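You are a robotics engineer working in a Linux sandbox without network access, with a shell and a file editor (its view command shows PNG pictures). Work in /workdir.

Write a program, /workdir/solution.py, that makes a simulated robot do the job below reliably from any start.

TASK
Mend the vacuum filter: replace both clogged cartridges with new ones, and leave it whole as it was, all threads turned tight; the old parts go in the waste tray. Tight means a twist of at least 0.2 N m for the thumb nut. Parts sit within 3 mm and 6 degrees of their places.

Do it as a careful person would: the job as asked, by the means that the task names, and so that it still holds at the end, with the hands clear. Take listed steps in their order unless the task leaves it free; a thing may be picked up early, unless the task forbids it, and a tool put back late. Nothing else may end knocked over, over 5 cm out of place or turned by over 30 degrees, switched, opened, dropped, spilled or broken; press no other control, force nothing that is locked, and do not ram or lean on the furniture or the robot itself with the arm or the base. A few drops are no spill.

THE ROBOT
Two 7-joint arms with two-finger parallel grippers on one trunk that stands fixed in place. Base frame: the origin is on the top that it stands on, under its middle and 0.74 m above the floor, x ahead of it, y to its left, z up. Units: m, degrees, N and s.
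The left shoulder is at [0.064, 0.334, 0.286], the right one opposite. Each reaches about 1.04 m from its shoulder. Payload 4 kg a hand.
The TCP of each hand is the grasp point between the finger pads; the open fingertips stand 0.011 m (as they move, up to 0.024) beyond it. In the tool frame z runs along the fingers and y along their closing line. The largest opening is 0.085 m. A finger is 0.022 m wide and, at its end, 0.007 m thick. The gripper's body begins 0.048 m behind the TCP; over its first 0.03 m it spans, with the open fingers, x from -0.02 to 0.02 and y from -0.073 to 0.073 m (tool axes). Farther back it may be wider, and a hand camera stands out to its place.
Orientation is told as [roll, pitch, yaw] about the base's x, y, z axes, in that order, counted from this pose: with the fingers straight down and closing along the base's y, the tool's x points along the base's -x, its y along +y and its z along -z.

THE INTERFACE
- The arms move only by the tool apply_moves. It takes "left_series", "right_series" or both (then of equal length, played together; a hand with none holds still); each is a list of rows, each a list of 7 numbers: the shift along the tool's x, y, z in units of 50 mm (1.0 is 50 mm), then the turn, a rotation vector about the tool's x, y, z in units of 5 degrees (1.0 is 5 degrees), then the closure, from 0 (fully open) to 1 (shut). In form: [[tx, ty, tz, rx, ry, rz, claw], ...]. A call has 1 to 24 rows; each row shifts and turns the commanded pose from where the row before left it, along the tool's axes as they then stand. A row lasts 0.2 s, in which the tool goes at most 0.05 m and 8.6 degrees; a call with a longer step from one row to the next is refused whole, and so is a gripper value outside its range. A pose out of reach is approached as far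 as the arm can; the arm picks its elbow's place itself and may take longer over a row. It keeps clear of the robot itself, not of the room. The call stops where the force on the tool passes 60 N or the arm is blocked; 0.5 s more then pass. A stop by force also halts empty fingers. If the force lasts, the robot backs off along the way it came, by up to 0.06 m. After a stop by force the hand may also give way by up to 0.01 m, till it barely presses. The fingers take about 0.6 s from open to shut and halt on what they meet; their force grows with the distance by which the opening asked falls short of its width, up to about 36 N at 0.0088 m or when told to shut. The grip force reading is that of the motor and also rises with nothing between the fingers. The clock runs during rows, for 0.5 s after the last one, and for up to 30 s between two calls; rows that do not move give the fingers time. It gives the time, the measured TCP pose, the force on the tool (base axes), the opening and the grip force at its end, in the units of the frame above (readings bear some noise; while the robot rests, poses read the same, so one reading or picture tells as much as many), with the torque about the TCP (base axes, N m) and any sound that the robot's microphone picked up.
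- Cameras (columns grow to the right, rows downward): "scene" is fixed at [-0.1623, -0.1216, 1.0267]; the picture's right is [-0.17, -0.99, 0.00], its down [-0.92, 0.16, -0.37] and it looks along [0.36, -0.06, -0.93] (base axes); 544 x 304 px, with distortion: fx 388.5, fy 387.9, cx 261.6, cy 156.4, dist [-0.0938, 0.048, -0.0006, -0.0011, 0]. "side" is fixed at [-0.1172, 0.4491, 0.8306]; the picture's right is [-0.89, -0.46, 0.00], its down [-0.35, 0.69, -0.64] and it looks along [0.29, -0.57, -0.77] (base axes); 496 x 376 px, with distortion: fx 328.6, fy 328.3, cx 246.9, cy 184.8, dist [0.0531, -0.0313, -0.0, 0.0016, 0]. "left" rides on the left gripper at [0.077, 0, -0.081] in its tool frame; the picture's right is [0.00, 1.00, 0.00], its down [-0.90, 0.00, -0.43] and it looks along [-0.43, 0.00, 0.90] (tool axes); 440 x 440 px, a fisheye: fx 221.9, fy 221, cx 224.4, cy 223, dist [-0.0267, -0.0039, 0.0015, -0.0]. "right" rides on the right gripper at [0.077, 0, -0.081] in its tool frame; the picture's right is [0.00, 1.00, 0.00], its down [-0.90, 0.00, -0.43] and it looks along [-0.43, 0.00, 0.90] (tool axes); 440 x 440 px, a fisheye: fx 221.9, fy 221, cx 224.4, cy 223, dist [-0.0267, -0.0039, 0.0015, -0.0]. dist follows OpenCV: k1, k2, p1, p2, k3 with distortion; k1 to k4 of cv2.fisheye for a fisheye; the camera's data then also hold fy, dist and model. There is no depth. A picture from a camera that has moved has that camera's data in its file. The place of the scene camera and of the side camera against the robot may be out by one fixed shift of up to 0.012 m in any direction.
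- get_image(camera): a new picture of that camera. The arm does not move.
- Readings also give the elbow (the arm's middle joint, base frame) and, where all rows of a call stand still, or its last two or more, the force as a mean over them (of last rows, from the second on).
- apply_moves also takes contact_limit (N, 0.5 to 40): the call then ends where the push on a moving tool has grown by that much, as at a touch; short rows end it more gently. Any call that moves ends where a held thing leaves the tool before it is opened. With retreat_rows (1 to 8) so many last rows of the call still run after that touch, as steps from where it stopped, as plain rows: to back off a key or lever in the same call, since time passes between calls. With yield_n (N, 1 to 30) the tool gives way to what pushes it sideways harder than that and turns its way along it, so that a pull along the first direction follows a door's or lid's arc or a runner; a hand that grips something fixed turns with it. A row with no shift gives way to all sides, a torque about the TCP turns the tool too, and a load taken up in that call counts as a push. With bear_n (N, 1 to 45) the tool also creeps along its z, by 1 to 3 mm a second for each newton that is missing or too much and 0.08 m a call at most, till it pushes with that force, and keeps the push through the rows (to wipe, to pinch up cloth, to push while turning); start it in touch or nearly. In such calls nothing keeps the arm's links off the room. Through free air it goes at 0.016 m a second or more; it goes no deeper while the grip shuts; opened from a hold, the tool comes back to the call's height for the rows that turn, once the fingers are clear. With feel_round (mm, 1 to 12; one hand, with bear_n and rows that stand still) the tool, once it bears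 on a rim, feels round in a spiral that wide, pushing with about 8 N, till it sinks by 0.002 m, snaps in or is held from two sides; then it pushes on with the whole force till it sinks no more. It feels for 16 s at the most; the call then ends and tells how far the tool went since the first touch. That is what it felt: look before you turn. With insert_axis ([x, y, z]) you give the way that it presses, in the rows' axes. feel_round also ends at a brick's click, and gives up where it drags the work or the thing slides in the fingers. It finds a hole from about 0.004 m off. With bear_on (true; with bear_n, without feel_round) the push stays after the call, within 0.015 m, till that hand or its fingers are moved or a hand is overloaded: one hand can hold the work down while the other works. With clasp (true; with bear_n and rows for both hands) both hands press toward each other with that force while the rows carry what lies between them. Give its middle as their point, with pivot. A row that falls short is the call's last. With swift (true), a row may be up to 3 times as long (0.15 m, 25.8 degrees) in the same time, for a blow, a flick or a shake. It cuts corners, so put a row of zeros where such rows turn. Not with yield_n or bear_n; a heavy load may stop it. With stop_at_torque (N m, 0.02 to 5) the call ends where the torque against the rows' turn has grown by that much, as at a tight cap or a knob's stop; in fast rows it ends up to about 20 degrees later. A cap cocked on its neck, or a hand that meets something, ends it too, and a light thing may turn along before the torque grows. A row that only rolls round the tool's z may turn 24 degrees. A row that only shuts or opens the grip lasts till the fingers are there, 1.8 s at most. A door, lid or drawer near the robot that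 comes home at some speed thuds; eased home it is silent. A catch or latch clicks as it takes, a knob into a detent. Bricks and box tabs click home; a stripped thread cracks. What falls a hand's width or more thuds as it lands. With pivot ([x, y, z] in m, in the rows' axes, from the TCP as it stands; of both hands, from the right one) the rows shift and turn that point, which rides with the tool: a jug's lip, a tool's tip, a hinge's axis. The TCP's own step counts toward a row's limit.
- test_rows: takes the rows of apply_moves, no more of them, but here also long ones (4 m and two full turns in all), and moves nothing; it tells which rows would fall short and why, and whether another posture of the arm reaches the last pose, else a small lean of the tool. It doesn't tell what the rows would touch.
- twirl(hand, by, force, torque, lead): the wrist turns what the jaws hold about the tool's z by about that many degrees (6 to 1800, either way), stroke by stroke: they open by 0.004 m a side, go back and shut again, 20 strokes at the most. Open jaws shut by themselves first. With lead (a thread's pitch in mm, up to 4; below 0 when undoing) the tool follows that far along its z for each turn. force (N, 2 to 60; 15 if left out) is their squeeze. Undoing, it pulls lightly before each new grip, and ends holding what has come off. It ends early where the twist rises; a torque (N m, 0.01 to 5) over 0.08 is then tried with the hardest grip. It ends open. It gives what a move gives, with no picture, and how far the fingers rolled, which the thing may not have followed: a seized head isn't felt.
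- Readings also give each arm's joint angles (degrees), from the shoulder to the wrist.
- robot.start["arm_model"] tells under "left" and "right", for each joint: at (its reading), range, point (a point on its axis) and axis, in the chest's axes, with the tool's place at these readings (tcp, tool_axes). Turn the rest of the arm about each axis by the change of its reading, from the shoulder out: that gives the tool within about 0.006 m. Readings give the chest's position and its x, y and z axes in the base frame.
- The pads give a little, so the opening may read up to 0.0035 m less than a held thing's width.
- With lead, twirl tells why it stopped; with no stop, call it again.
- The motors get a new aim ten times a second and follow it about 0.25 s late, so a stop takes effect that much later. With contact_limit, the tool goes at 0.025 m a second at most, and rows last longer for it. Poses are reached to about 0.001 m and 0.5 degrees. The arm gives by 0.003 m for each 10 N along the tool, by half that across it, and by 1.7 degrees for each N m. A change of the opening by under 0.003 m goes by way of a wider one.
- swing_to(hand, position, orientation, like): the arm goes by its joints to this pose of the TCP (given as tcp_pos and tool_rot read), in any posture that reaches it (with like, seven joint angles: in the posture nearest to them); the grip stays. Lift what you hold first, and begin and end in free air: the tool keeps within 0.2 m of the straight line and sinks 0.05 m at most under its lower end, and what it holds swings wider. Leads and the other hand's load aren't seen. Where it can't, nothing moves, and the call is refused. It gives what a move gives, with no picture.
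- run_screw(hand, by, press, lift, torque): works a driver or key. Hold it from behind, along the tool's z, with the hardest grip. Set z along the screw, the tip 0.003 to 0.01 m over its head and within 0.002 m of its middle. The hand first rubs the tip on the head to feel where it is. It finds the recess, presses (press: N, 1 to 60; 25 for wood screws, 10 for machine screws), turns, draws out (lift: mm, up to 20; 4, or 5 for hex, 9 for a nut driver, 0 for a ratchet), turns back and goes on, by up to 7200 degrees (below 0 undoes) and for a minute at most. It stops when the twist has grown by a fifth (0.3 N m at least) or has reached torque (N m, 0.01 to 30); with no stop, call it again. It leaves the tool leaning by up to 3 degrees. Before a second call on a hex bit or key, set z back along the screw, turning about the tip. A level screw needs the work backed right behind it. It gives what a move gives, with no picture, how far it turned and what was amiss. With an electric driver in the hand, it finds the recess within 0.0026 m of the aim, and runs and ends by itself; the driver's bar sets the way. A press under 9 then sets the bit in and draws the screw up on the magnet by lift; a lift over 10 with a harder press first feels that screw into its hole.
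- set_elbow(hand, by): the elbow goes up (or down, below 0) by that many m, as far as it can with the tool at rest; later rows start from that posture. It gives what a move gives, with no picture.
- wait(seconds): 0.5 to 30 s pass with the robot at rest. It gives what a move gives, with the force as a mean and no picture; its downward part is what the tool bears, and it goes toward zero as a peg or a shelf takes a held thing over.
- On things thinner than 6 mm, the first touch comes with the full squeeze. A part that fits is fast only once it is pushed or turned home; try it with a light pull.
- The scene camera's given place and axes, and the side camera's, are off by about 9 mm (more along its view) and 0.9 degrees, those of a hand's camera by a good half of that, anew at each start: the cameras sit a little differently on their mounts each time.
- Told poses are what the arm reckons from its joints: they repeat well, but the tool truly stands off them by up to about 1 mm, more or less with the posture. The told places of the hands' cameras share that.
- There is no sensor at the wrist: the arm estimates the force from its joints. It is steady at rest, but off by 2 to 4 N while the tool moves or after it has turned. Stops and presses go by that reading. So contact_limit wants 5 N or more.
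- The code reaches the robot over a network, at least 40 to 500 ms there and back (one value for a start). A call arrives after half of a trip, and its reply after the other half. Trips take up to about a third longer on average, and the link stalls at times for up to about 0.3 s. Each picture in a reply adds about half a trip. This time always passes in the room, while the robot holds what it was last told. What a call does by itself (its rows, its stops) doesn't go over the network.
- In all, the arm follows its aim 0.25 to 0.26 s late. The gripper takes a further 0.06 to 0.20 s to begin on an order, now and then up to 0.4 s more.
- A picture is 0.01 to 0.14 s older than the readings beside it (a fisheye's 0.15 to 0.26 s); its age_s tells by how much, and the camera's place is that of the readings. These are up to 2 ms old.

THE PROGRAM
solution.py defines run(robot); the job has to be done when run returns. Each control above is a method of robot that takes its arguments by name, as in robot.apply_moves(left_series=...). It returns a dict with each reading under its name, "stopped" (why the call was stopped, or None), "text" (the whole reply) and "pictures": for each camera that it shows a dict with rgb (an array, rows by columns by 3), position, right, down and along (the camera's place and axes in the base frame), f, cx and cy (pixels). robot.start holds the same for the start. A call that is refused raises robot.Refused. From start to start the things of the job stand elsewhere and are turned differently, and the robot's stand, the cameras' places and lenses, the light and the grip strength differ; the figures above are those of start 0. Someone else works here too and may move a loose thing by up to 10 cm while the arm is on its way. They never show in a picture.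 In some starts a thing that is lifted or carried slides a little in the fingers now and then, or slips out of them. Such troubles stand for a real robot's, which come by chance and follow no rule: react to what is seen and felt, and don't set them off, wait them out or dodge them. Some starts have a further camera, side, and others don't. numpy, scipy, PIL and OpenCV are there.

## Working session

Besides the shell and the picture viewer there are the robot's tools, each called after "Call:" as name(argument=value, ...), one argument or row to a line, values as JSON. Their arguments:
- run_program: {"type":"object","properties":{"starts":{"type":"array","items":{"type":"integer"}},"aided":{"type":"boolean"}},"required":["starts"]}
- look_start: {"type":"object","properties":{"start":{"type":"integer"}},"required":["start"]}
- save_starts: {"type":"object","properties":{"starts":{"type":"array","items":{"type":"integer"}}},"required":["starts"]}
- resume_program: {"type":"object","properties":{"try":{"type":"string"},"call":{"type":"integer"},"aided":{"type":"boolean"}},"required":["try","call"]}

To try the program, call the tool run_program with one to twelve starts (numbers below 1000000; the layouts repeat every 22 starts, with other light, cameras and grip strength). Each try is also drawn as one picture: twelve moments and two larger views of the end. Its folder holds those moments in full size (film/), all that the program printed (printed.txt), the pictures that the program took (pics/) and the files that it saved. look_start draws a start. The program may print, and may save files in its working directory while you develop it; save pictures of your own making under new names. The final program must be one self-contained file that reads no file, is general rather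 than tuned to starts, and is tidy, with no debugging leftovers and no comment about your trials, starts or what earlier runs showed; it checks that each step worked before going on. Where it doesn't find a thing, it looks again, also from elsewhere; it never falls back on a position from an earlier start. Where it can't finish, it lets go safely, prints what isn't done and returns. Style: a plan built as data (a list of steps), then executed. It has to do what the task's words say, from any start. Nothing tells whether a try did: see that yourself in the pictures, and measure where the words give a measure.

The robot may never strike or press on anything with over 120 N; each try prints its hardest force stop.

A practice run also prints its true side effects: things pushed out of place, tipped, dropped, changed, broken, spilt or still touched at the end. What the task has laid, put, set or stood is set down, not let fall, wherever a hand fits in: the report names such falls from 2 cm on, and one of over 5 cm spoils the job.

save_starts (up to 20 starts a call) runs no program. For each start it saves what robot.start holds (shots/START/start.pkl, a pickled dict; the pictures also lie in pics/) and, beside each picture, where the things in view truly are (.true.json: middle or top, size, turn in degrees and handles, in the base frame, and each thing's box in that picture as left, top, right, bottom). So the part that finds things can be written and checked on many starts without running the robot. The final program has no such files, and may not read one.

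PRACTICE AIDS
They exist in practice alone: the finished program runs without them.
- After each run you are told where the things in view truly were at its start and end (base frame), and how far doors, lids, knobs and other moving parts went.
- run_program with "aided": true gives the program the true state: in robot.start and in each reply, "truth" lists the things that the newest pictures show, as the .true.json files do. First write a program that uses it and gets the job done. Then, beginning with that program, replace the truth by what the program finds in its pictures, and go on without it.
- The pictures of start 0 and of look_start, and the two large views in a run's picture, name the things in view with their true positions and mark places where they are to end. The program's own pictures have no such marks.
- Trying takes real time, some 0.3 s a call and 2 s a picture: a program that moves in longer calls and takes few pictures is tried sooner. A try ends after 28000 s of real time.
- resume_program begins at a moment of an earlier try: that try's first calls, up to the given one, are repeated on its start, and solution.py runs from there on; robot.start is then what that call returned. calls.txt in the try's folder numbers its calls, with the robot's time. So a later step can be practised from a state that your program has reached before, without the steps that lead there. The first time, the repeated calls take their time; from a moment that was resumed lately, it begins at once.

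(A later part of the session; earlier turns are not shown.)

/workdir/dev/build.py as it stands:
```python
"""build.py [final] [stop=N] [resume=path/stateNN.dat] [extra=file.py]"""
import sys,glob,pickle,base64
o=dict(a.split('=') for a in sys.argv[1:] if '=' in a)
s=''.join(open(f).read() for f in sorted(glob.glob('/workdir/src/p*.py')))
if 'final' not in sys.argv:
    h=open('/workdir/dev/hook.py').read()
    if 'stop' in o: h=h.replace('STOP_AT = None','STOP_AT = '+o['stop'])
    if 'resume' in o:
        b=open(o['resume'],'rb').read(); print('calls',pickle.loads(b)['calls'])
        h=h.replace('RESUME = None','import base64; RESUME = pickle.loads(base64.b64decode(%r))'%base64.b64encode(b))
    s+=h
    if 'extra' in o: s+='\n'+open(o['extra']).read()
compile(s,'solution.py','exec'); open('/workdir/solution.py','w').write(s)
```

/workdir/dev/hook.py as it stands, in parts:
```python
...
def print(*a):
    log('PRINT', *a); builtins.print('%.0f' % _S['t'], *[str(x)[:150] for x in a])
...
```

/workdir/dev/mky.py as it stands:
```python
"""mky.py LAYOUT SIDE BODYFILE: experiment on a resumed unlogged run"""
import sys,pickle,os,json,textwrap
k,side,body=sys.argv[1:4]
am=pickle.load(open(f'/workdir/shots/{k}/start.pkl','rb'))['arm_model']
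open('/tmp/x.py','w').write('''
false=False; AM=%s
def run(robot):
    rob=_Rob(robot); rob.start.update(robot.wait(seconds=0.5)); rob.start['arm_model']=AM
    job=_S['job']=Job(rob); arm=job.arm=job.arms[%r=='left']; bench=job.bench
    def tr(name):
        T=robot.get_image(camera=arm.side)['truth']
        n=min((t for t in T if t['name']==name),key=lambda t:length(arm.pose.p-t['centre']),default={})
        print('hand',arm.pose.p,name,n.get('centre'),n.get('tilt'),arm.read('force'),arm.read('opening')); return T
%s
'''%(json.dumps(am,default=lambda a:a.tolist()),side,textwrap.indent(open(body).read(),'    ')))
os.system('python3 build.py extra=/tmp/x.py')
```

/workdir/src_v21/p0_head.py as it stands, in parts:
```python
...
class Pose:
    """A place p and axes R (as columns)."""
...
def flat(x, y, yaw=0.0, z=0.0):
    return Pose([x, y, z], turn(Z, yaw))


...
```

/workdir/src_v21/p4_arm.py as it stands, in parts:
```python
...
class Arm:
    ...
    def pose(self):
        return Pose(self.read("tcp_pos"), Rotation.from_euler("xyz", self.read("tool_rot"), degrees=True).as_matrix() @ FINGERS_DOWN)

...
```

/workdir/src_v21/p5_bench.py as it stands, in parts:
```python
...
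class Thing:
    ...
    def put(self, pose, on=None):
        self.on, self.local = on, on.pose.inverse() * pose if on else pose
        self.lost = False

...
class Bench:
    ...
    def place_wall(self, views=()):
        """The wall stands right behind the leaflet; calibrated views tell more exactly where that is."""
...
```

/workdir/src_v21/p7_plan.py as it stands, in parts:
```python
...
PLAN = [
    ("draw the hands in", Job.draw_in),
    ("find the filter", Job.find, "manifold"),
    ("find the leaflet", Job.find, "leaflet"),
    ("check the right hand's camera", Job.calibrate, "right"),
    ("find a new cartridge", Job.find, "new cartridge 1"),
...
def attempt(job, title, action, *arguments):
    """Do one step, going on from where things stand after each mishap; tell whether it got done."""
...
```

Call:
run_program(
  starts=[233,234,235,236,237,238,239,240,241,242,243],
)

```text
start 233: the program ran to its end; ended at 1918 s after 945 calls; force stops 0; side effects: none; picture: runs/042_start233/film.png
truly, at the start (base frame, m): filter manifold middle [0.172, 0.088, 0.058], turned -76.0 degrees; new cartridge middle [0.039, -0.103, 0.028], turned -87.0 degrees; filter bowl middle [0.162, 0.129, 0.064], turned -76.0 degrees; new cartridge middle [0.124, -0.145, 0.028], turned -116.0 degrees; filter bowl middle [0.182, 0.047, 0.064], turned -76.0 degrees; filter yoke middle [0.172, 0.088, 0.104], turned -76.0 degrees; thumb nut middle [0.15, 0.179, 0.119], turned -76.0 degrees; thumb nut middle [0.195, -0.003, 0.119], turned -76.0 degrees; clogged cartridge middle [0.162, 0.129, 0.063], turned -76.0 degrees; clogged cartridge middle [0.182, 0.047, 0.063], turned -76.0 degrees; waste tray top [0.204, 0.343, 0.004], turned -96.0 degrees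; leaflet middle [0.408, 0.173, 0.133], turned -87.0 degrees; door lever middle [0.464, 0.861, 0.281], turned to -0.0 degrees (shut 0.0, open 40.0); waste tray middle [0.204, 0.343, 0.015], turned -96.0 degrees
truly, at the end (base frame, m): filter manifold middle [0.176, 0.09, 0.058], turned -73.0 degrees; new cartridge middle [0.188, 0.051, 0.063], turned -84.0 degrees; filter bowl middle [0.163, 0.131, 0.064], turned -88.0 degrees; new cartridge middle [0.164, 0.131, 0.063], turned -113.0 degrees; filter bowl middle [0.188, 0.05, 0.064], turned 152.0 degrees; filter yoke middle [0.176, 0.09, 0.104], turned -73.0 degrees; thumb nut middle [0.148, 0.18, 0.119], turned -130.0 degrees; thumb nut middle [0.203, 0.001, 0.119], turned 55.0 degrees; clogged cartridge middle [0.199, 0.305, 0.032], turned -106.0 degrees; clogged cartridge middle [0.209, 0.381, 0.032], turned 59.0 degrees; waste tray top [0.204, 0.343, 0.004], turned -96.0 degrees
truly, parts that move: door lever turns from 0 (shut) to 40 (open) degrees: -0 at the start, -0 to -0 on the way, -0 at the end; brown mailer left lid wing turns from 90 (shut) to 0 (open) degrees: 0 at the start, 0 to 0 on the way, 0 at the end; brown mailer left inner wall turns from 90 (shut) to 0 (open) degrees: 0 at the start, 0 to 0 on the way, 0 at the end; brown mailer left wall top turns from 90 (shut) to 0 (open) degrees: -0 at the start, -0 to -0 on the way, -0 at the end; brown mailer left outer wall turns from 90 (shut) to 0 (open) degrees: -0 at the start, -0 to -0 on the way, -0 at the end; brown mailer left back ear turns from 90 (shut) to 0 (open) degrees: 0 at the start, 0 to 0 on the way, 0 at the end; brown mailer left front ear turns from 90 (shut) to 0 (open) degrees: -0 at the start, -0 to -0 on the way, -0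 at the end
nut 2 is tight: 0.39 N m
nut 1 is tight: 0.41 N m
The filter is mended.

start 234: the program ran to its end; ended at 1821 s after 1097 calls; force stops 0; side effects: none; picture: runs/042_start234/film.png
truly, at the start (base frame, m): filter manifold middle [0.183, 0.132, 0.058], turned -64.0 degrees; new cartridge middle [0.027, -0.101, 0.028], turned -114.0 degrees; filter bowl middle [0.165, 0.17, 0.064], turned -64.0 degrees; new cartridge middle [0.117, -0.235, 0.028], turned -109.0 degrees; filter bowl middle [0.202, 0.094, 0.064], turned -64.0 degrees; filter yoke middle [0.183, 0.132, 0.104], turned -64.0 degrees; thumb nut middle [0.142, 0.217, 0.119], turned -64.0 degrees; thumb nut middle [0.224, 0.047, 0.119], turned -64.0 degrees; clogged cartridge middle [0.165, 0.17, 0.063], turned -64.0 degrees; clogged cartridge middle [0.202, 0.094, 0.063], turned -64.0 degrees; waste tray top [0.21, 0.426, 0.004], turned -95.0 degrees; leaflet middle [0.407, 0.235, 0.133], turned -88.0 degrees; waste tray middle [0.21, 0.426, 0.015], turned -95.0 degrees; door lever middle [0.464, 0.862, 0.281], turned to -0.0 degrees (shut 0.0, open 40.0)
truly, at the end (base frame, m): filter manifold middle [0.184, 0.131, 0.058], turned -64.0 degrees; new cartridge middle [0.203, 0.094, 0.063], turned -98.0 degrees; filter bowl middle [0.165, 0.168, 0.064], turned -63.0 degrees; new cartridge middle [0.165, 0.169, 0.063], turned -107.0 degrees; filter bowl middle [0.203, 0.093, 0.064], turned -64.0 degrees; filter yoke middle [0.184, 0.131, 0.104], turned -63.0 degrees; thumb nut middle [0.143, 0.215, 0.119], turned 1.0 degrees; thumb nut middle [0.226, 0.047, 0.119], turned 130.0 degrees; clogged cartridge middle [0.213, 0.468, 0.032], turned -108.0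 degrees; clogged cartridge middle [0.21, 0.385, 0.032], turned -94.0 degrees; waste tray top [0.21, 0.426, 0.004], turned -95.0 degrees; leaflet middle [0.407, 0.235, 0.133], turned -88.0 degrees
truly, parts that move: door lever turns from 0 (shut) to 40 (open) degrees: -0 at the start, -0 to -0 on the way, -0 at the end; brown mailer left lid wing turns from 90 (shut) to 0 (open) degrees: 0 at the start, 0 to 0 on the way, 0 at the end; brown mailer left inner wall turns from 90 (shut) to 0 (open) degrees: 0 at the start, 0 to 0 on the way, 0 at the end; brown mailer left outer wall turns from 90 (shut) to 0 (open) degrees: -0 at the start, -0 to -0 on the way, -0 at the end
unscrew the second thumb nut: there is no room to turn nut 2
fit the first new cartridge: new cartridge 1 is not where it was
nut 2 is tight: 0.42 N m
nut 1 is tight: 0.48 N m
The filter is mended.

start 235: the program ran to its end; ended at 1748 s after 986 calls; force stops 0; side effects: none; picture: runs/042_start235/film.png
truly, at the start (base frame, m): filter manifold middle [0.193, 0.012, 0.058], turned -60.0 degrees; new cartridge middle [0.161, -0.248, 0.028], turned -63.0 degrees; filter bowl middle [0.172, 0.048, 0.064], turned -60.0 degrees; new cartridge middle [0.029, -0.178, 0.028], turned -60.0 degrees; filter bowl middle [0.214, -0.025, 0.064], turned -60.0 degrees; filter yoke middle [0.193, 0.012, 0.104], turned -60.0 degrees; thumb nut middle [0.146, 0.093, 0.119], turned -60.0 degrees; thumb nut middle [0.24, -0.07, 0.119], turned -60.0 degrees; clogged cartridge middle [0.172, 0.048, 0.063], turned -60.0 degrees; clogged cartridge middle [0.214, -0.025, 0.063], turned -60.0 degrees; waste tray top [0.201, 0.296, 0.004], turned -77.0 degrees; leaflet middle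 [0.415, -0.008, 0.133], turned -90.0 degrees; waste tray middle [0.201, 0.296, 0.015], turned -77.0 degrees; door lever middle [0.464, 0.761, 0.281], turned to -0.0 degrees (shut 0.0, open 40.0)
truly, at the end (base frame, m): filter manifold middle [0.192, 0.011, 0.058], turned -61.0 degrees; new cartridge middle [0.172, 0.048, 0.063], turned -93.0 degrees; filter bowl middle [0.172, 0.048, 0.064], turned -25.0 degrees; new cartridge middle [0.213, -0.025, 0.063], turned -105.0 degrees; filter bowl middle [0.213, -0.025, 0.064], turned -1.0 degrees; filter yoke middle [0.192, 0.012, 0.104], turned -61.0 degrees; thumb nut middle [0.147, 0.093, 0.119], turned 130.0 degrees; thumb nut middle [0.238, -0.071, 0.119], turned -170.0 degrees; clogged cartridge middle [0.191, 0.337, 0.032], turned -76.0 degrees; clogged cartridge middle [0.211, 0.257, 0.032], turned -60.0 degrees; waste tray top [0.201, 0.297, 0.004], turned -77.0 degrees; leaflet middle [0.415, -0.008, 0.133], turned -90.0 degrees
truly, parts that move: door lever turns from 0 (shut) to 40 (open) degrees: -0 at the start, -0 to -0 on the way, -0 at the end; brown mailer left inner wall turns from 90 (shut) to 0 (open) degrees: 0 at the start, 0 to 0 on the way, 0 at the end; brown mailer left wall top turns from 90 (shut) to 0 (open) degrees: -0 at the start, -0 to -0 on the way, -0 at the end
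unscrew the second thumb nut: nut 2 slipped out of the fingers
lift off the second bowl: bowl 2 slipped out of the fingers
lift off the second bowl: the right arm was stopped: stopped in row 1 (right hand): the held thing left the tool; the commanded pose is now the measured one
nut 2 is tight: 0.56 N m
nut 1 is tight: 0.38 N m
The filter is mended.

start 236: the program ran to its end; ended at 1656 s after 930 calls; force stops 0; side effects: none; picture: runs/042_start236/film.png
truly, at the start (base frame, m): filter manifold middle [0.189, -0.08, 0.058], turned -68.0 degrees; new cartridge middle [0.014, -0.175, 0.028], turned -73.0 degrees; filter bowl middle [0.173, -0.041, 0.064], turned -68.0 degrees; new cartridge middle [0.184, -0.368, 0.028], turned -121.0 degrees; filter bowl middle [0.204, -0.119, 0.064], turned -68.0 degrees; filter yoke middle [0.189, -0.08, 0.104], turned -68.0 degrees; thumb nut middle [0.154, 0.007, 0.119], turned -68.0 degrees; thumb nut middle [0.223, -0.168, 0.119], turned -68.0 degrees; clogged cartridge middle [0.173, -0.041, 0.063], turned -68.0 degrees; clogged cartridge middle [0.204, -0.119, 0.063], turned -68.0 degrees; waste tray top [0.189, 0.202, 0.004], turned -103.0 degrees; leaflet middle [0.398, -0.144, 0.133], turned -91.0 degrees; waste tray middle [0.189, 0.202, 0.015], turned -103.0 degrees
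truly, at the end (base frame, m): filter manifold middle [0.19, -0.076, 0.058], turned -67.0 degrees; new cartridge middle [0.207, -0.114, 0.063], turned -40.0 degrees; filter bowl middle [0.174, -0.038, 0.064], turned -25.0 degrees; new cartridge middle [0.174, -0.038, 0.063], turned -163.0 degrees; filter bowl middle [0.207, -0.115, 0.064], turned -112.0 degrees; filter yoke middle [0.19, -0.076, 0.104], turned -67.0 degrees; thumb nut middle [0.153, 0.01, 0.119], turned 11.0 degrees; thumb nut middle [0.228, -0.162, 0.119], turned 106.0 degrees; clogged cartridge middle [0.18, 0.164, 0.032], turned -84.0 degrees; clogged cartridge middle [0.198, 0.241, 0.032], turned -69.0 degrees; waste tray top [0.189, 0.202, 0.004], turned -103.0 degrees; waste tray middle [0.189, 0.202, 0.015], turned -103.0 degrees
put the second bowl back: bowl 2 has been moved
put the second bowl back: no hand could get at bowl 2
nut 2 is tight: 0.51 N m
nut 1 is tight: 0.62 N m
The filter is mended.

start 237: the program ran to its end; ended at 1638 s after 924 calls; force stops 0; side effects: none; picture: runs/042_start237/film.png
truly, at the start (base frame, m): filter manifold middle [0.162, -0.076, 0.058], turned -92.0 degrees; new cartridge middle [-0.009, -0.18, 0.028], turned -66.0 degrees; filter bowl middle [0.163, -0.034, 0.064], turned -92.0 degrees; new cartridge middle [0.157, -0.349, 0.028], turned -122.0 degrees; filter bowl middle [0.161, -0.118, 0.064], turned -92.0 degrees; filter yoke middle [0.162, -0.076, 0.104], turned -92.0 degrees; thumb nut middle [0.164, 0.018, 0.119], turned -92.0 degrees; thumb nut middle [0.159, -0.17, 0.119], turned -92.0 degrees; clogged cartridge middle [0.163, -0.034, 0.063], turned -92.0 degrees; clogged cartridge middle [0.161,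 -0.118, 0.063], turned -92.0 degrees; waste tray top [0.312, 0.187, 0.004], turned -66.0 degrees; leaflet middle [0.379, -0.15, 0.133], turned -98.0 degrees; waste tray middle [0.312, 0.187, 0.015], turned -66.0 degrees
truly, at the end (base frame, m): filter manifold middle [0.164, -0.075, 0.058], turned -91.0 degrees; new cartridge middle [0.163, -0.118, 0.063], turned -44.0 degrees; filter bowl middle [0.164, -0.034, 0.064], turned -121.0 degrees; new cartridge middle [0.165, -0.033, 0.063], turned 165.0 degrees; filter bowl middle [0.163, -0.117, 0.064], turned 174.0 degrees; filter yoke middle [0.164, -0.075, 0.104], turned -91.0 degrees; thumb nut middle [0.165, 0.019, 0.119], turned -16.0 degrees; thumb nut middle [0.162, -0.169, 0.119], turned 95.0 degrees; clogged cartridge middle [0.327, 0.151, 0.032], turned -92.0 degrees; clogged cartridge middle [0.295, 0.223, 0.032], turned -53.0 degrees; waste tray top [0.312, 0.187, 0.004], turned -66.0 degrees; waste tray middle [0.312, 0.187, 0.015], turned -66.0 degrees
truly, parts that move: door lever turns from 0 (shut) to 40 (open) degrees: -0 at the start, -0 to -0 on the way, -0 at the end
nut 2 is tight: 0.49 N m
nut 1 is tight: 0.56 N m
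The filter is mended.

start 238: the program ran to its end; ended at 1778 s after 952 calls; force stops 0; side effects: none; picture: runs/042_start238/film.png
truly, at the start (base frame, m): filter manifold middle [0.175, 0.089, 0.058], turned -80.0 degrees; new cartridge middle [0.181, -0.142, 0.028], turned -79.0 degrees; filter bowl middle [0.167, 0.13, 0.064], turned -80.0 degrees; new cartridge middle [-0.014, -0.109, 0.028], turned -126.0 degrees; filter bowl middle [0.182, 0.048, 0.064], turned -80.0 degrees; filter yoke middle [0.175, 0.089, 0.104], turned -80.0 degrees; thumb nut middle [0.158, 0.182, 0.119], turned -80.0 degrees; thumb nut middle [0.191, -0.003, 0.119], turned -80.0 degrees; clogged cartridge middle [0.167, 0.13, 0.063], turned -80.0 degrees; clogged cartridge middle [0.182, 0.048, 0.063], turned -80.0 degrees; waste tray top [0.267, 0.417, 0.004], turned -86.0 degrees; leaflet middle [0.416, 0.065, 0.133], turned -90.0 degrees; door lever middle [0.464, 0.862, 0.281], turned to -0.0 degrees (shut 0.0, open 40.0); waste tray middle [0.267, 0.417, 0.015], turned -86.0 degrees
truly, at the end (base frame, m): filter manifold middle [0.174, 0.088, 0.058], turned -80.0 degrees; new cartridge middle [0.166, 0.129, 0.063], turned -79.0 degrees; filter bowl middle [0.166, 0.129, 0.064], turned -34.0 degrees; new cartridge middle [0.181, 0.046, 0.063], turned -127.0 degrees; filter bowl middle [0.18, 0.046, 0.064], turned 174.0 degrees; filter yoke middle [0.174, 0.088, 0.104], turned -80.0 degrees; thumb nut middle [0.158, 0.18, 0.119], turned -104.0 degrees; thumb nut middle [0.19, -0.005, 0.119], turned -174.0 degrees; clogged cartridge middle [0.265, 0.457, 0.032], turned -110.0 degrees; clogged cartridge middle [0.271, 0.377, 0.032],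 turned 130.0 degrees; waste tray top [0.268, 0.417, 0.004], turned -86.0 degrees; leaflet middle [0.416, 0.065, 0.133], turned -90.0 degrees
truly, parts that move: door lever turns from 0 (shut) to 40 (open) degrees: -0 at the start, -0 to -0 on the way, -0 at the end; brown mailer left lid wing turns from 90 (shut) to 0 (open) degrees: 0 at the start, 0 to 0 on the way, 0 at the end
put the yoke back: yoke has been moved
nut 2 is tight: 0.61 N m
nut 1 is tight: 0.66 N m
The filter is mended.

start 239: the program ran to its end; ended at 1803 s after 1000 calls; force stops 0; side effects: none; picture: runs/042_start239/film.png
truly, at the start (base frame, m): filter manifold middle [0.18, 0.136, 0.058], turned -116.0 degrees; new cartridge middle [0.148, -0.109, 0.028], turned -55.0 degrees; filter bowl middle [0.198, 0.174, 0.064], turned -116.0 degrees; new cartridge middle [0.056, -0.169, 0.028], turned -88.0 degrees; filter bowl middle [0.161, 0.099, 0.064], turned -116.0 degrees; filter yoke middle [0.18, 0.136, 0.104], turned -116.0 degrees; thumb nut middle [0.221, 0.221, 0.119], turned -116.0 degrees; thumb nut middle [0.138, 0.052, 0.119], turned -116.0 degrees; clogged cartridge middle [0.198, 0.174, 0.063], turned -116.0 degrees; clogged cartridge middle [0.161, 0.099, 0.063], turned -116.0 degrees; waste tray top [0.228, 0.427, 0.004], turned -77.0 degrees; leaflet middle [0.412, 0.086, 0.133], turned -88.0 degrees; waste tray middle [0.228, 0.427, 0.015], turned -77.0 degrees; door lever middle [0.464, 0.861, 0.281], turned to -0.0 degrees (shut 0.0, open 40.0)
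truly, at the end (base frame, m): filter manifold middle [0.179, 0.136, 0.058], turned -117.0 degrees; new cartridge middle [0.159, 0.099, 0.063], turned -25.0 degrees; filter bowl middle [0.198, 0.174, 0.064], turned -147.0 degrees; new cartridge middle [0.198, 0.174, 0.063], turned -120.0 degrees; filter bowl middle [0.159, 0.099, 0.064], turned -132.0 degrees; filter yoke middle [0.179, 0.136, 0.104], turned -117.0 degrees; thumb nut middle [0.222, 0.219, 0.119], turned -56.0 degrees; thumb nut middle [0.136, 0.052, 0.119], turned -8.0 degrees; clogged cartridge middle [0.219, 0.467, 0.032], turned -56.0 degrees; clogged cartridge middle [0.235, 0.388, 0.032], turned 139.0 degrees; waste tray top [0.228, 0.428, 0.004], turned -77.0 degrees; leaflet middle [0.412, 0.086, 0.133], turned -88.0 degrees
truly, parts that move: door lever turns from 0 (shut) to 40 (open) degrees: -0 at the start, -0 to -0 on the way, -0 at the end; brown mailer left back ear turns from 90 (shut) to 0 (open) degrees: 0 at the start, 0 to 0 on the way, 0 at the end; brown mailer left lid wing turns from 90 (shut) to 0 (open) degrees: 0 at the start, 0 to 0 on the way, 0 at the end; brown mailer left inner wall turns from 90 (shut) to 0 (open) degrees: 0 at the start, 0 to 0 on the way, 0 at the end; brown mailer left wall top turns from 90 (shut) to 0 (open) degrees: -0 at the start, -0 to -0 on the way, -0 at the end; brown mailer left outer wall turns from 90 (shut) to 0 (open) degrees: -0 at the start, -0 to -0 on the way, -0 at the end; brown mailer left front ear turns from 90 (shut) to 0 (open) degrees: -0 at the start, -0 to -0 on the way, -0 at the end
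fit the second new cartridge: new cartridge 2 has been moved
nut 2 is tight: 0.43 N m
nut 1 is tight: 0.45 N m
The filter is mended.

start 240: the program ran to its end; ended at 1875 s after 1073 calls; force stops 0; side effects: none; picture: runs/042_start240/film.png
truly, at the start (base frame, m): filter manifold middle [0.146, -0.093, 0.058], turned -85.0 degrees; new cartridge middle [-0.056, -0.219, 0.028], turned -125.0 degrees; filter bowl middle [0.142, -0.051, 0.064], turned -85.0 degrees; new cartridge middle [-0.064, -0.303, 0.028], turned -103.0 degrees; filter bowl middle [0.15, -0.134, 0.064], turned -85.0 degrees; filter yoke middle [0.146, -0.093, 0.104], turned -85.0 degrees; thumb nut middle [0.137, 0.001, 0.119], turned -85.0 degrees; thumb nut middle [0.155, -0.186, 0.119], turned -85.0 degrees; clogged cartridge middle [0.142, -0.051, 0.063], turned -85.0 degrees; clogged cartridge middle [0.15, -0.134, 0.063], turned -85.0 degrees; waste tray top [0.126, 0.165, 0.004], turned -111.0 degrees; leaflet middle [0.324, -0.17, 0.133], turned -89.0 degrees; waste tray middle [0.126, 0.165, 0.015], turned -111.0 degrees
truly, at the end (base frame, m): filter manifold middle [0.142, -0.096, 0.058], turned -85.0 degrees; new cartridge middle [0.138, -0.054, 0.063], turned 162.0 degrees; filter bowl middle [0.137, -0.054, 0.064], turned -84.0 degrees; new cartridge middle [0.145, -0.137, 0.063], turned -26.0 degrees; filter bowl middle [0.146, -0.137, 0.064], turned -100.0 degrees; filter yoke middle [0.142, -0.096, 0.104], turned -85.0 degrees; thumb nut middle [0.133, -0.002, 0.119], turned -53.0 degrees; thumb nut middle [0.151, -0.19, 0.119], turned 66.0 degrees; clogged cartridge middle [0.139, 0.203, 0.032], turned -160.0 degrees; clogged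 cartridge middle [0.111, 0.125, 0.032], turned -70.0 degrees; waste tray top [0.126, 0.165, 0.004], turned -111.0 degrees; waste tray middle [0.126, 0.165, 0.015], turned -111.0 degrees; leaflet middle [0.324, -0.17, 0.133], turned -89.0 degrees
truly, parts that move: door lever turns from 0 (shut) to 40 (open) degrees: -0 at the start, -0 to -0 on the way, -0 at the end; door turns from 0 (shut) to 100 (open) degrees: 0 at the start, 0 to 0 on the way, 0 at the end
fit the first new cartridge: new cartridge 2 has been moved
nut 2 is tight: 0.49 N m
nut 1 is tight: 0.44 N m
The filter is mended.

start 241: the program ran to its end; ended at 2059 s after 963 calls; force stops 0; side effects: none; picture: runs/042_start241/film.png
truly, at the start (base frame, m): filter manifold middle [0.164, 0.101, 0.058], turned -98.0 degrees; new cartridge middle [0.161, -0.107, 0.028], turned -65.0 degrees; filter bowl middle [0.17, 0.143, 0.064], turned -98.0 degrees; new cartridge middle [0.06, -0.096, 0.028], turned -60.0 degrees; filter bowl middle [0.158, 0.06, 0.064], turned -98.0 degrees; filter yoke middle [0.164, 0.101, 0.104], turned -98.0 degrees; thumb nut middle [0.177, 0.194, 0.119], turned -98.0 degrees; thumb nut middle [0.15, 0.008, 0.119], turned -98.0 degrees; clogged cartridge middle [0.17, 0.143, 0.063], turned -98.0 degrees; clogged cartridge middle [0.158, 0.06, 0.063], turned -98.0 degrees; waste tray top [0.237, 0.389, 0.004], turned -122.0 degrees; leaflet middle [0.411, 0.055, 0.133], turned -88.0 degrees; door lever middle [0.464, 0.861, 0.281], turned to -0.0 degrees (shut 0.0, open 40.0); waste tray middle [0.237, 0.389, 0.015], turned -122.0 degrees
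truly, at the end (base frame, m): filter manifold middle [0.165, 0.101, 0.058], turned -99.0 degrees; new cartridge middle [0.159, 0.059, 0.063], turned -21.0 degrees; filter bowl middle [0.172, 0.143, 0.064], turned -113.0 degrees; new cartridge middle [0.172, 0.143, 0.063], turned -61.0 degrees; filter bowl middle [0.159, 0.06, 0.064], turned -99.0 degrees; filter yoke middle [0.165, 0.101, 0.104], turned -99.0 degrees; thumb nut middle [0.18, 0.194, 0.119], turned -81.0 degrees; thumb nut middle [0.151, 0.008, 0.119], turned 24.0 degrees; clogged cartridge middle [0.257, 0.424, 0.032], turned -144.0 degrees; clogged cartridge middle [0.22, 0.355, 0.032], turned 36.0 degrees; waste tray top [0.237, 0.389, 0.004], turned -122.0 degrees; leaflet middle [0.411, 0.055, 0.133], turned -88.0 degrees
truly, parts that move: door lever turns from 0 (shut) to 40 (open) degrees: -0 at the start, -0 to -0 on the way, -0 at the end; brown mailer left lid wing turns from 90 (shut) to 0 (open) degrees: 0 at the start, 0 to 0 on the way, 0 at the end; brown mailer left inner wall turns from 90 (shut) to 0 (open) degrees: 0 at the start, 0 to 0 on the way, 0 at the end; brown mailer left wall top turns from 90 (shut) to 0 (open) degrees: -0 at the start, -0 to -0 on the way, -0 at the end; brown mailer left outer wall turns from 90 (shut) to 0 (open) degrees: -0 at the start, -0 to -0 on the way, -0 at the end; brown mailer left front ear turns from 90 (shut) to 0 (open) degrees: -0 at the start, -0 to -0 on the way, -0 at the end; brown mailer left back ear turns from 90 (shut) to 0 (open) degrees: 0 at the start, 0 to 0 on the way, 0 at the end
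nut 2 is tight: 0.74 N m
nut 1 is tight: 0.37 N m
The filter is mended.

start 242: the program ran to its end; ended at 1978 s after 1196 calls; force stops 0; side effects: none; picture: runs/042_start242/film.png
truly, at the start (base frame, m): filter manifold middle [0.163, -0.109, 0.058], turned -101.0 degrees; new cartridge middle [-0.025, -0.242, 0.028], turned -100.0 degrees; filter bowl middle [0.171, -0.068, 0.064], turned -101.0 degrees; new cartridge middle [0.023, -0.42, 0.028], turned -100.0 degrees; filter bowl middle [0.154, -0.15, 0.064], turned -101.0 degrees; filter yoke middle [0.163, -0.109, 0.104], turned -101.0 degrees; thumb nut middle [0.181, -0.017, 0.119], turned -101.0 degrees; thumb nut middle [0.144, -0.201, 0.119], turned -101.0 degrees; clogged cartridge middle [0.171, -0.068, 0.063], turned -101.0 degrees; clogged cartridge middle [0.154, -0.15, 0.063], turned -101.0 degrees; waste tray top [0.073, 0.167, 0.004], turned -62.0 degrees; leaflet middle [0.353, -0.171, 0.133], turned -92.0 degrees
truly, at the end (base frame, m): filter manifold middle [0.164, -0.109, 0.058], turned -102.0 degrees; new cartridge middle [0.156, -0.15, 0.063], turned -85.0 degrees; filter bowl middle [0.173, -0.068, 0.064], turned -86.0 degrees; new cartridge middle [0.173, -0.068, 0.063], turned 150.0 degrees; filter bowl middle [0.156, -0.15, 0.064], turned -118.0 degrees; filter yoke middle [0.164, -0.109, 0.104], turned -102.0 degrees; thumb nut middle [0.183, -0.017, 0.119], turned -53.0 degrees; thumb nut middle [0.145, -0.201, 0.119], turned 3.0 degrees; clogged cartridge middle [0.054, 0.2, 0.032], turned 94.0 degrees; clogged cartridge middle [0.091, 0.13, 0.032], turned 154.0 degrees; waste tray top [0.073, 0.167, 0.004], turned -62.0 degrees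; waste tray middle [0.073, 0.167, 0.015], turned -62.0 degrees; leaflet middle [0.353, -0.171, 0.133], turned -92.0 degrees
truly, parts that move: door lever turns from 0 (shut) to 40 (open) degrees: -0 at the start, -0 to -0 on the way, -0 at the end
nut 2 is tight: 0.76 N m
nut 1 is tight: 0.58 N m
The filter is mended.

start 243: the program ran to its end; ended at 1858 s after 943 calls; force stops 0; side effects: none; picture: runs/042_start243/film.png
truly, at the start (base frame, m): filter manifold middle [0.194, 0.024, 0.058], turned -75.0 degrees; new cartridge middle [0.02, -0.117, 0.028], turned -103.0 degrees; filter bowl middle [0.183, 0.064, 0.064], turned -75.0 degrees; new cartridge middle [0.137, -0.267, 0.028], turned -70.0 degrees; filter bowl middle [0.205, -0.017, 0.064], turned -75.0 degrees; filter yoke middle [0.194, 0.024, 0.104], turned -75.0 degrees; thumb nut middle [0.169, 0.114, 0.119], turned -75.0 degrees; thumb nut middle [0.218, -0.067, 0.119], turned -75.0 degrees; clogged cartridge middle [0.183, 0.064, 0.063], turned -75.0 degrees; clogged cartridge middle [0.205, -0.017, 0.063], turned -75.0 degrees; waste tray top [0.189, 0.34, 0.004], turned -82.0 degrees; leaflet middle [0.41, 0.088, 0.133], turned -92.0 degrees; door lever middle [0.464, 0.762, 0.281], turned to -0.0 degrees (shut 0.0, open 40.0); waste tray middle [0.189, 0.34, 0.015], turned -82.0 degrees
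truly, at the end (base frame, m): filter manifold middle [0.186, 0.018, 0.058], turned -73.0 degrees; new cartridge middle [0.198, -0.022, 0.063], turned -102.0 degrees; filter bowl middle [0.173, 0.058, 0.064], turned -133.0 degrees; new cartridge middle [0.173, 0.058, 0.063], turned -37.0 degrees; filter bowl middle [0.198, -0.022, 0.064], turned -13.0 degrees; filter yoke middle [0.185, 0.018, 0.104], turned -73.0 degrees; thumb nut middle [0.159, 0.108, 0.119], turned 43.0 degrees; thumb nut middle [0.214, -0.072, 0.119], turned 174.0 degrees; clogged cartridge middle [0.182, 0.375, 0.032], turned -75.0 degrees; clogged cartridge middle [0.191, 0.3, 0.032], turned 150.0 degrees; waste tray top [0.189, 0.34, 0.004], turned -82.0 degrees; leaflet middle [0.41, 0.088, 0.133], turned -92.0 degrees
truly, parts that move: door lever turns from 0 (shut) to 40 (open) degrees: -0 at the start, -0 to -0 on the way, -0 at the end; brown mailer left inner wall turns from 90 (shut) to 0 (open) degrees: 0 at the start, 0 to 0 on the way, 0 at the end; brown mailer left wall top turns from 90 (shut) to 0 (open) degrees: -0 at the start, -0 to -0 on the way, -0 at the end
put the first bowl back: bowl 1 has been moved
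nut 2 is tight: 0.56 N m
nut 1 is tight: 0.52 N m
The filter is mended.
```

```bash
cd /workdir; cat > /tmp/m.py <<'EOF'
import numpy as np
# manifold (x,y,yaw); cartridges; bowls; yoke (x,y,yaw); nuts; tray (x,y,yaw); old cartridges  -- true end places, mm
D={233:((176,90,-73),[(188,51),(164,131)],[(163,131),(188,50)],(176,90,-73),[(148,180),(203,1)],(204,343,-96),[(199,305),(209,381)]),
234:((184,131,-64),[(203,94),(165,169)],[(165,168),(203,93)],(184,131,-63),[(143,215),(226,47)],(210,426,-95),[(213,468),(210,385)]),
235:((192,11,-61),[(172,48),(213,-25)],[(172,48),(213,-25)],(192,12,-61),[(147,93),(238,-71)],(201,297,-77),[(191,337),(211,257)]),
236:((190,-76,-67),[(207,-114),(174,-38)],[(174,-38),(207,-115)],(190,-76,-67),[(153,10),(228,-162)],(189,202,-103),[(180,164),(198,241)]),
237:((164,-75,-91),[(163,-118),(165,-33)],[(164,-34),(163,-117)],(164,-75,-91),[(165,19),(162,-169)],(312,187,-66),[(327,151),(295,223)]),
238:((174,88,-80),[(166,129),(181,46)],[(166,129),(180,46)],(174,88,-80),[(158,180),(190,-5)],(268,417,-86),[(265,457),(271,377)]),
239:((179,136,-117),[(159,99),(198,174)],[(198,174),(159,99)],(179,136,-117),[(222,219),(136,52)],(228,428,-77),[(219,467),(235,388)]),
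240:((142,-96,-85),[(138,-54),(145,-137)],[(137,-54),(146,-137)],(142,-96,-85),[(133,-2),(151,-190)],(126,165,-111),[(139,203),(111,125)]),
241:((165,101,-99),[(159,59),(172,143)],[(172,143),(159,60)],(165,101,-99),[(180,194),(151,8)],(237,389,-122),[(257,424),(220,355)]),
242:((164,-109,-102),[(156,-150),(173,-68)],[(173,-68),(156,-150)],(164,-109,-102),[(183,-17),(145,-201)],(73,167,-62),[(54,200),(91,130)]),
243:((186,18,-73),[(198,-22),(173,58)],[(173,58),(198,-22)],(185,18,-73),[(159,108),(214,-72)],(189,340,-82),[(182,375),(191,300)])}
def loc(P,p):
    a=np.radians(P[2]); d=np.subtract(p[:2],P[:2]); return abs(np.array([[np.cos(a),np.sin(a)],[-np.sin(a),np.cos(a)]])@d)
for k,(m,c,b,y,n,t,o) in D.items():
    e=[np.linalg.norm(loc(m,p)-[x,0]) for ps,x in ((c,42),(b,42),([y],0),(n,94)) for p in ps]
    print(k,'worst part %.1f mm'%max(e),'yoke %d deg'%abs(y[2]-m[2]),'old in tray',all((loc(t,p)<[61,41]).all() for p in o))
EOF
python3 /tmp/m.py; cmp solution.py final_v4.py && cmp solution.py runs/042_start243/solution.py && echo same; sed -n 1,25p solution.py; grep -n -B4 "the plan$" solution.py; grep -niE "truth|debug|trial|start [0-9]|todo|imwrite|pickle" solution.py; wc -l solution.py
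```

```text
233 worst part 1.2 mm yoke 0 deg old in tray True
234 worst part 1.0 mm yoke 1 deg old in tray True
235 worst part 1.0 mm yoke 0 deg old in tray True
236 worst part 1.4 mm yoke 0 deg old in tray True
237 worst part 1.2 mm yoke 0 deg old in tray True
238 worst part 1.4 mm yoke 0 deg old in tray True
239 worst part 1.0 mm yoke 0 deg old in tray True
240 worst part 1.3 mm yoke 0 deg old in tray True
241 worst part 0.8 mm yoke 0 deg old in tray True
242 worst part 0.7 mm yoke 0 deg old in tray True
243 worst part 1.0 mm yoke 0 deg old in tray True
same
"""Mend the vacuum filter: renew both cartridges and leave the filter whole and tight.

The hand cameras find each thing by fitting its outline; a small model of the arms and the
bench picks the hand and its way; PLAN, near the end, lists the steps that run() executes.
Lengths are in m and angles in degrees, in the robot's base frame, unless a name says otherwise.
"""
import copy
import itertools
from collections import namedtuple

import cv2
import numpy as np
from scipy.spatial.transform import Rotation

# ---------------------------------------------------------------- geometry

X, Y, Z = np.eye(3)
FINGERS_DOWN = np.diag([-1.0, 1.0, -1.0])


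def unit(v):
    return v / (np.linalg.norm(v, axis=-1, keepdims=True) + 1e-12)


def length(v):
1655-            except Mishap as mishap:
1656-                print(f"letting go: {mishap}")
1657-
1658-
1659:# ---------------------------------------------------------------- the plan
1711 solution.py
```

View /workdir/runs/042_start235/film.png

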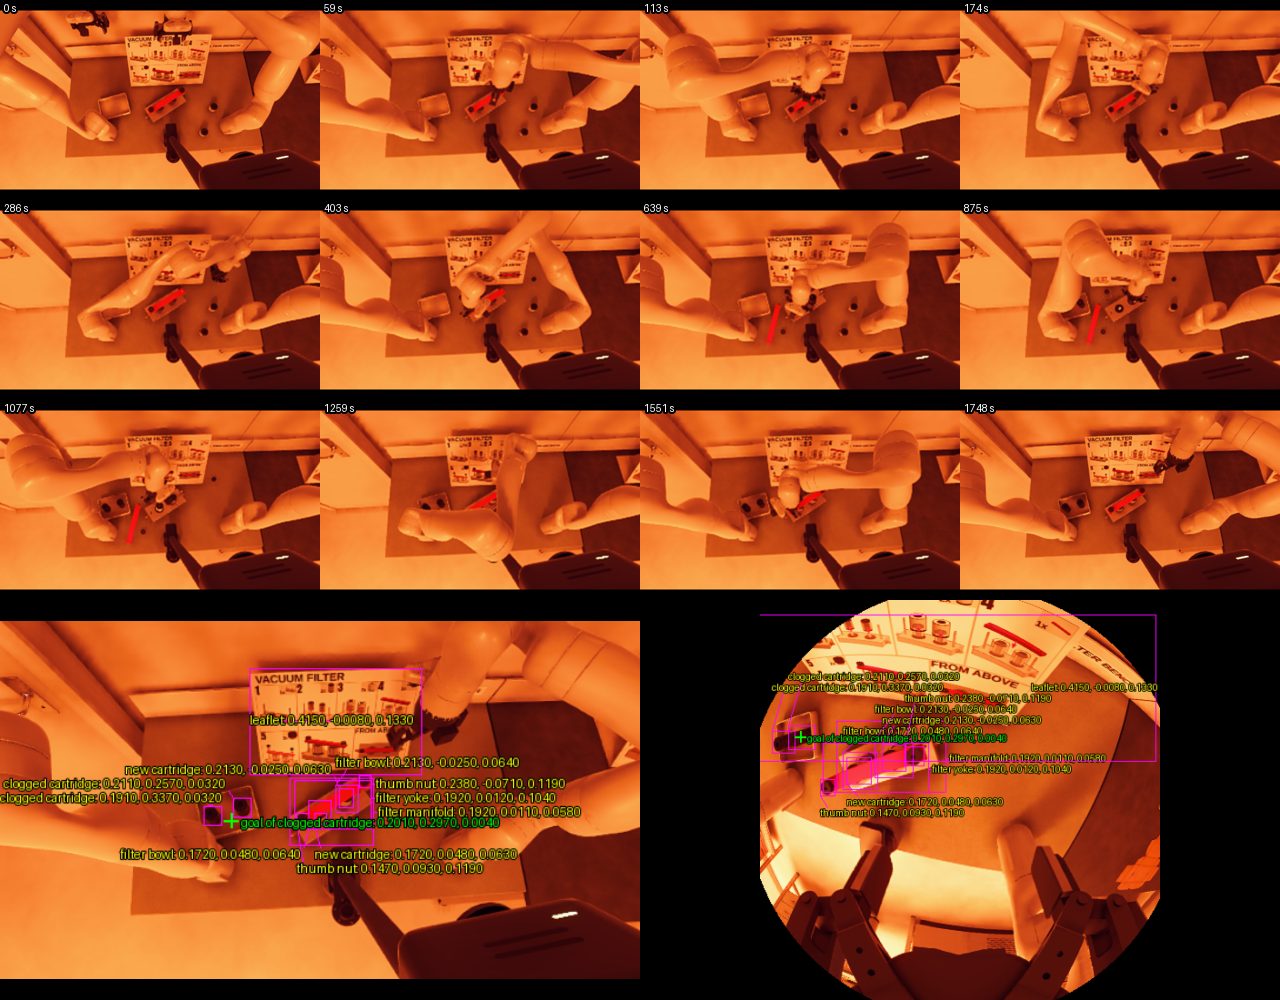

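View /workdir/runs/042_start243/film.png

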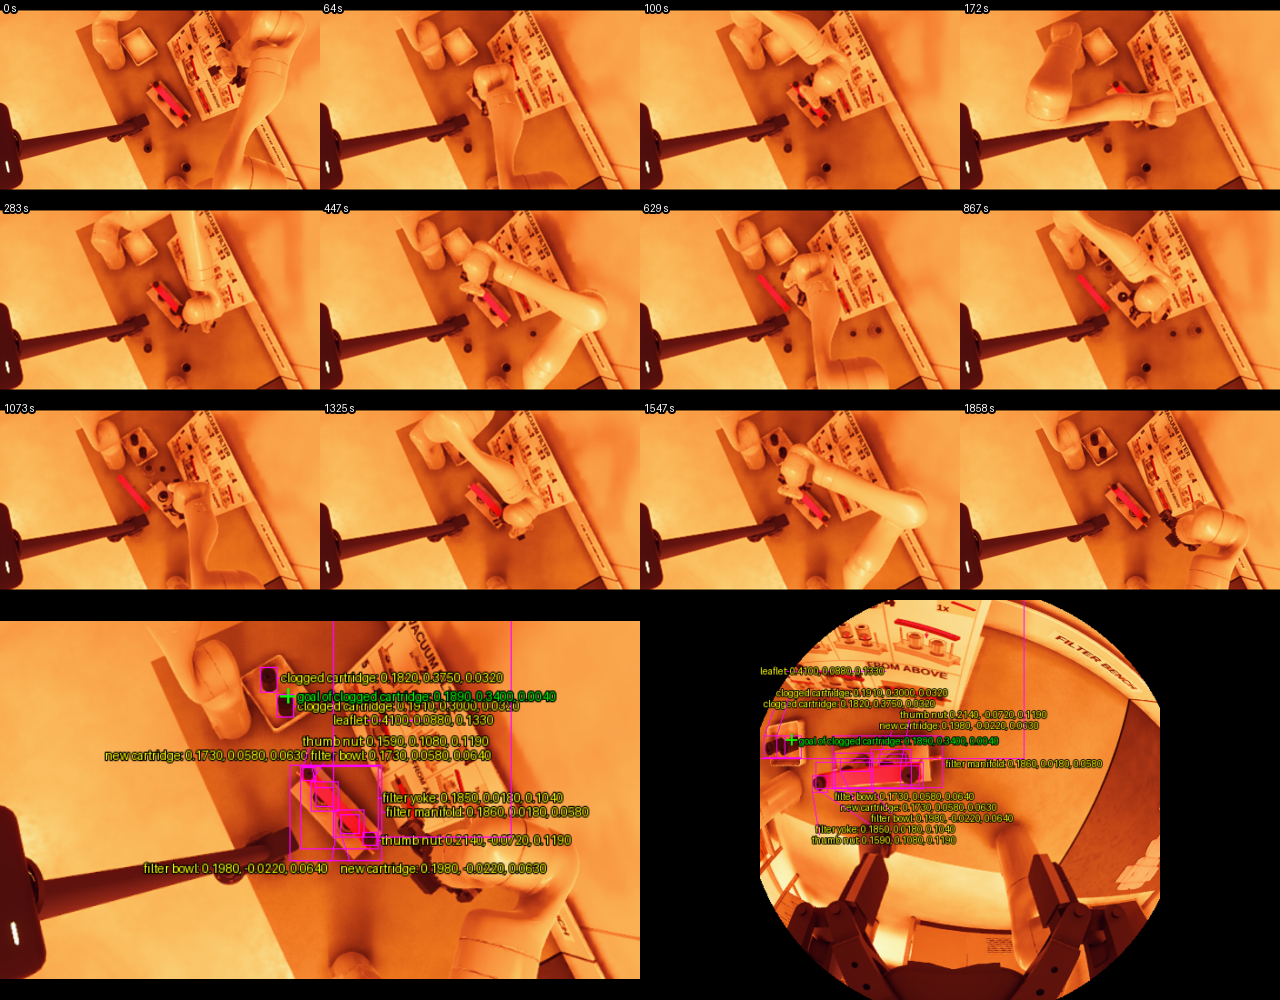

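Call:
run_program(
  starts=[226,231],
)

```text
start 226: the program ran to its end; ended at 1763 s after 991 calls; force stops 0; side effects: none; picture: runs/043_start226/film.png
truly, at the start (base frame, m): filter manifold middle [0.163, -0.062, 0.058], turned -63.0 degrees; new cartridge middle [-0.021, -0.257, 0.028], turned -74.0 degrees; filter bowl middle [0.144, -0.025, 0.064], turned -63.0 degrees; new cartridge middle [0.175, -0.273, 0.028], turned -58.0 degrees; filter bowl middle [0.182, -0.1, 0.064], turned -63.0 degrees; filter yoke middle [0.163, -0.062, 0.104], turned -63.0 degrees; thumb nut middle [0.12, 0.021, 0.119], turned -63.0 degrees; thumb nut middle [0.205, -0.146, 0.119], turned -63.0 degrees; clogged cartridge middle [0.144, -0.025, 0.063], turned -63.0 degrees; clogged cartridge middle [0.182, -0.1, 0.063], turned -63.0 degrees; waste tray top [0.202, 0.18, 0.004], turned -90.0 degrees; leaflet middle [0.4, -0.126, 0.133], turned -85.0 degrees; waste tray middle [0.202, 0.18, 0.015], turned -90.0 degrees
truly, at the end (base frame, m): filter manifold middle [0.159, -0.066, 0.058], turned -67.0 degrees; new cartridge middle [0.142, -0.027, 0.063], turned -139.0 degrees; filter bowl middle [0.142, -0.027, 0.064], turned -7.0 degrees; new cartridge middle [0.175, -0.104, 0.063], turned -107.0 degrees; filter bowl middle [0.175, -0.104, 0.064], turned -172.0 degrees; filter yoke middle [0.159, -0.065, 0.104], turned -67.0 degrees; thumb nut middle [0.122, 0.021, 0.119], turned -157.0 degrees; thumb nut middle [0.196, -0.152, 0.119], turned 158.0 degrees; clogged cartridge middle [0.202, 0.221, 0.032], turned -108.0 degrees; clogged cartridge middle [0.2, 0.14, 0.032], turned -63.0 degrees; waste tray top [0.202, 0.18, 0.004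], turned -90.0 degrees; waste tray middle [0.202, 0.18, 0.015], turned -90.0 degrees
truly, parts that move: door lever turns from 0 (shut) to 40 (open) degrees: -0 at the start, -0 to -0 on the way, -0 at the end
put the first bowl back: bowl 1 has been moved
nut 2 is tight: 0.61 N m
nut 1 is tight: 0.51 N m
The filter is mended.

start 231: the program ran to its end; ended at 1584 s after 955 calls; force stops 0; side effects: none; picture: runs/043_start231/film.png
truly, at the start (base frame, m): filter manifold middle [0.194, 0.139, 0.058], turned -99.0 degrees; new cartridge middle [0.168, -0.141, 0.028], turned -108.0 degrees; filter bowl middle [0.2, 0.181, 0.064], turned -99.0 degrees; new cartridge middle [0.073, -0.224, 0.028], turned -82.0 degrees; filter bowl middle [0.188, 0.098, 0.064], turned -99.0 degrees; filter yoke middle [0.194, 0.139, 0.104], turned -99.0 degrees; thumb nut middle [0.208, 0.232, 0.119], turned -99.0 degrees; thumb nut middle [0.18, 0.047, 0.119], turned -99.0 degrees; clogged cartridge middle [0.2, 0.181, 0.063], turned -99.0 degrees; clogged cartridge middle [0.188, 0.098, 0.063], turned -99.0 degrees; waste tray top [0.21, 0.423, 0.004], turned -72.0 degrees; leaflet middle [0.413, 0.145, 0.133], turned -92.0 degrees; door lever middle [0.464, 0.862, 0.281], turned to -0.0 degrees (shut 0.0, open 40.0); waste tray middle [0.21, 0.423, 0.015], turned -72.0 degrees
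truly, at the end (base frame, m): filter manifold middle [0.194, 0.138, 0.058], turned -97.0 degrees; new cartridge middle [0.189, 0.097, 0.063], turned -61.0 degrees; filter bowl middle [0.199, 0.18, 0.064], turned -98.0 degrees; new cartridge middle [0.199, 0.18, 0.063], turned -73.0 degrees; filter bowl middle [0.189, 0.097, 0.064], turned 143.0 degrees; filter yoke middle [0.194, 0.138, 0.104], turned -97.0 degrees; thumb nut middle [0.206, 0.232, 0.119], turned -165.0 degrees; thumb nut middle [0.182, 0.045, 0.119], turned 41.0 degrees; clogged cartridge middle [0.197, 0.463, 0.032], turned -115.0 degrees; clogged cartridge middle [0.22, 0.385, 0.032], turned 50.0 degrees; waste tray top [0.21, 0.423, 0.004], turned -72.0 degrees; leaflet middle [0.413, 0.145, 0.133], turned -92.0 degrees
truly, parts that move: door lever turns from 0 (shut) to 40 (open) degrees: -0 at the start, -0 to -0 on the way, -0 at the end; brown mailer left inner wall turns from 90 (shut) to 0 (open) degrees: 0 at the start, 0 to 0 on the way, 0 at the end; brown mailer left wall top turns from 90 (shut) to 0 (open) degrees: -0 at the start, -0 to -0 on the way, -0 at the end; brown mailer left outer wall turns from 90 (shut) to 0 (open) degrees: -0 at the start, -0 to -0 on the way, -0 at the end; brown mailer left back ear turns from 90 (shut) to 0 (open) degrees: 0 at the start, 0 to 0 on the way, 0 at the end; brown mailer left lid wing turns from 90 (shut) to 0 (open) degrees: 0 at the start, 0 to 0 on the way, 0 at the end
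fit the second new cartridge: new cartridge 2 has been moved
nut 2 is tight: 0.63 N m
nut 1 is tight: 0.37 N m
The filter is mended.
```

```bash
cd /workdir/dev; cat > /tmp/b.py <<'EOF'
B=bench; T=B.things
B.manifold.put(flat(0.194,0.139,-99)); B.leaflet.put(flat(0.413,0.145,-92)); B.tray.put(flat(0.21,0.423,-72)); B.place_wall()
T['nut 1'].put(flat(0.068,0.143,0)); T['nut 2'].put(flat(0.371,-0.146,0)); T['yoke'].put(flat(0.421,-0.225,-114))
T['bowl 1'].put(flat(0.26,0.304,0)); T['bowl 2'].put(flat(0.02,0.193,0))
T['new cartridge 1'].put(flat(0.168,-0.141,0)); T['new cartridge 2'].put(flat(0.073,-0.224,0))
for t in T.values(): t.settled=True
c=T['old cartridge 1']; c.settled=False; arm.claw=1.0
c.put(Pose(arm.pose.p-0.045*Z),arm); arm.load=c
print(attempt(job,*PLAN[13])); tr('clogged cartridge')
EOF
python3 mky.py $((231%22)) right /tmp/b.py
```

```text
(no output)
```

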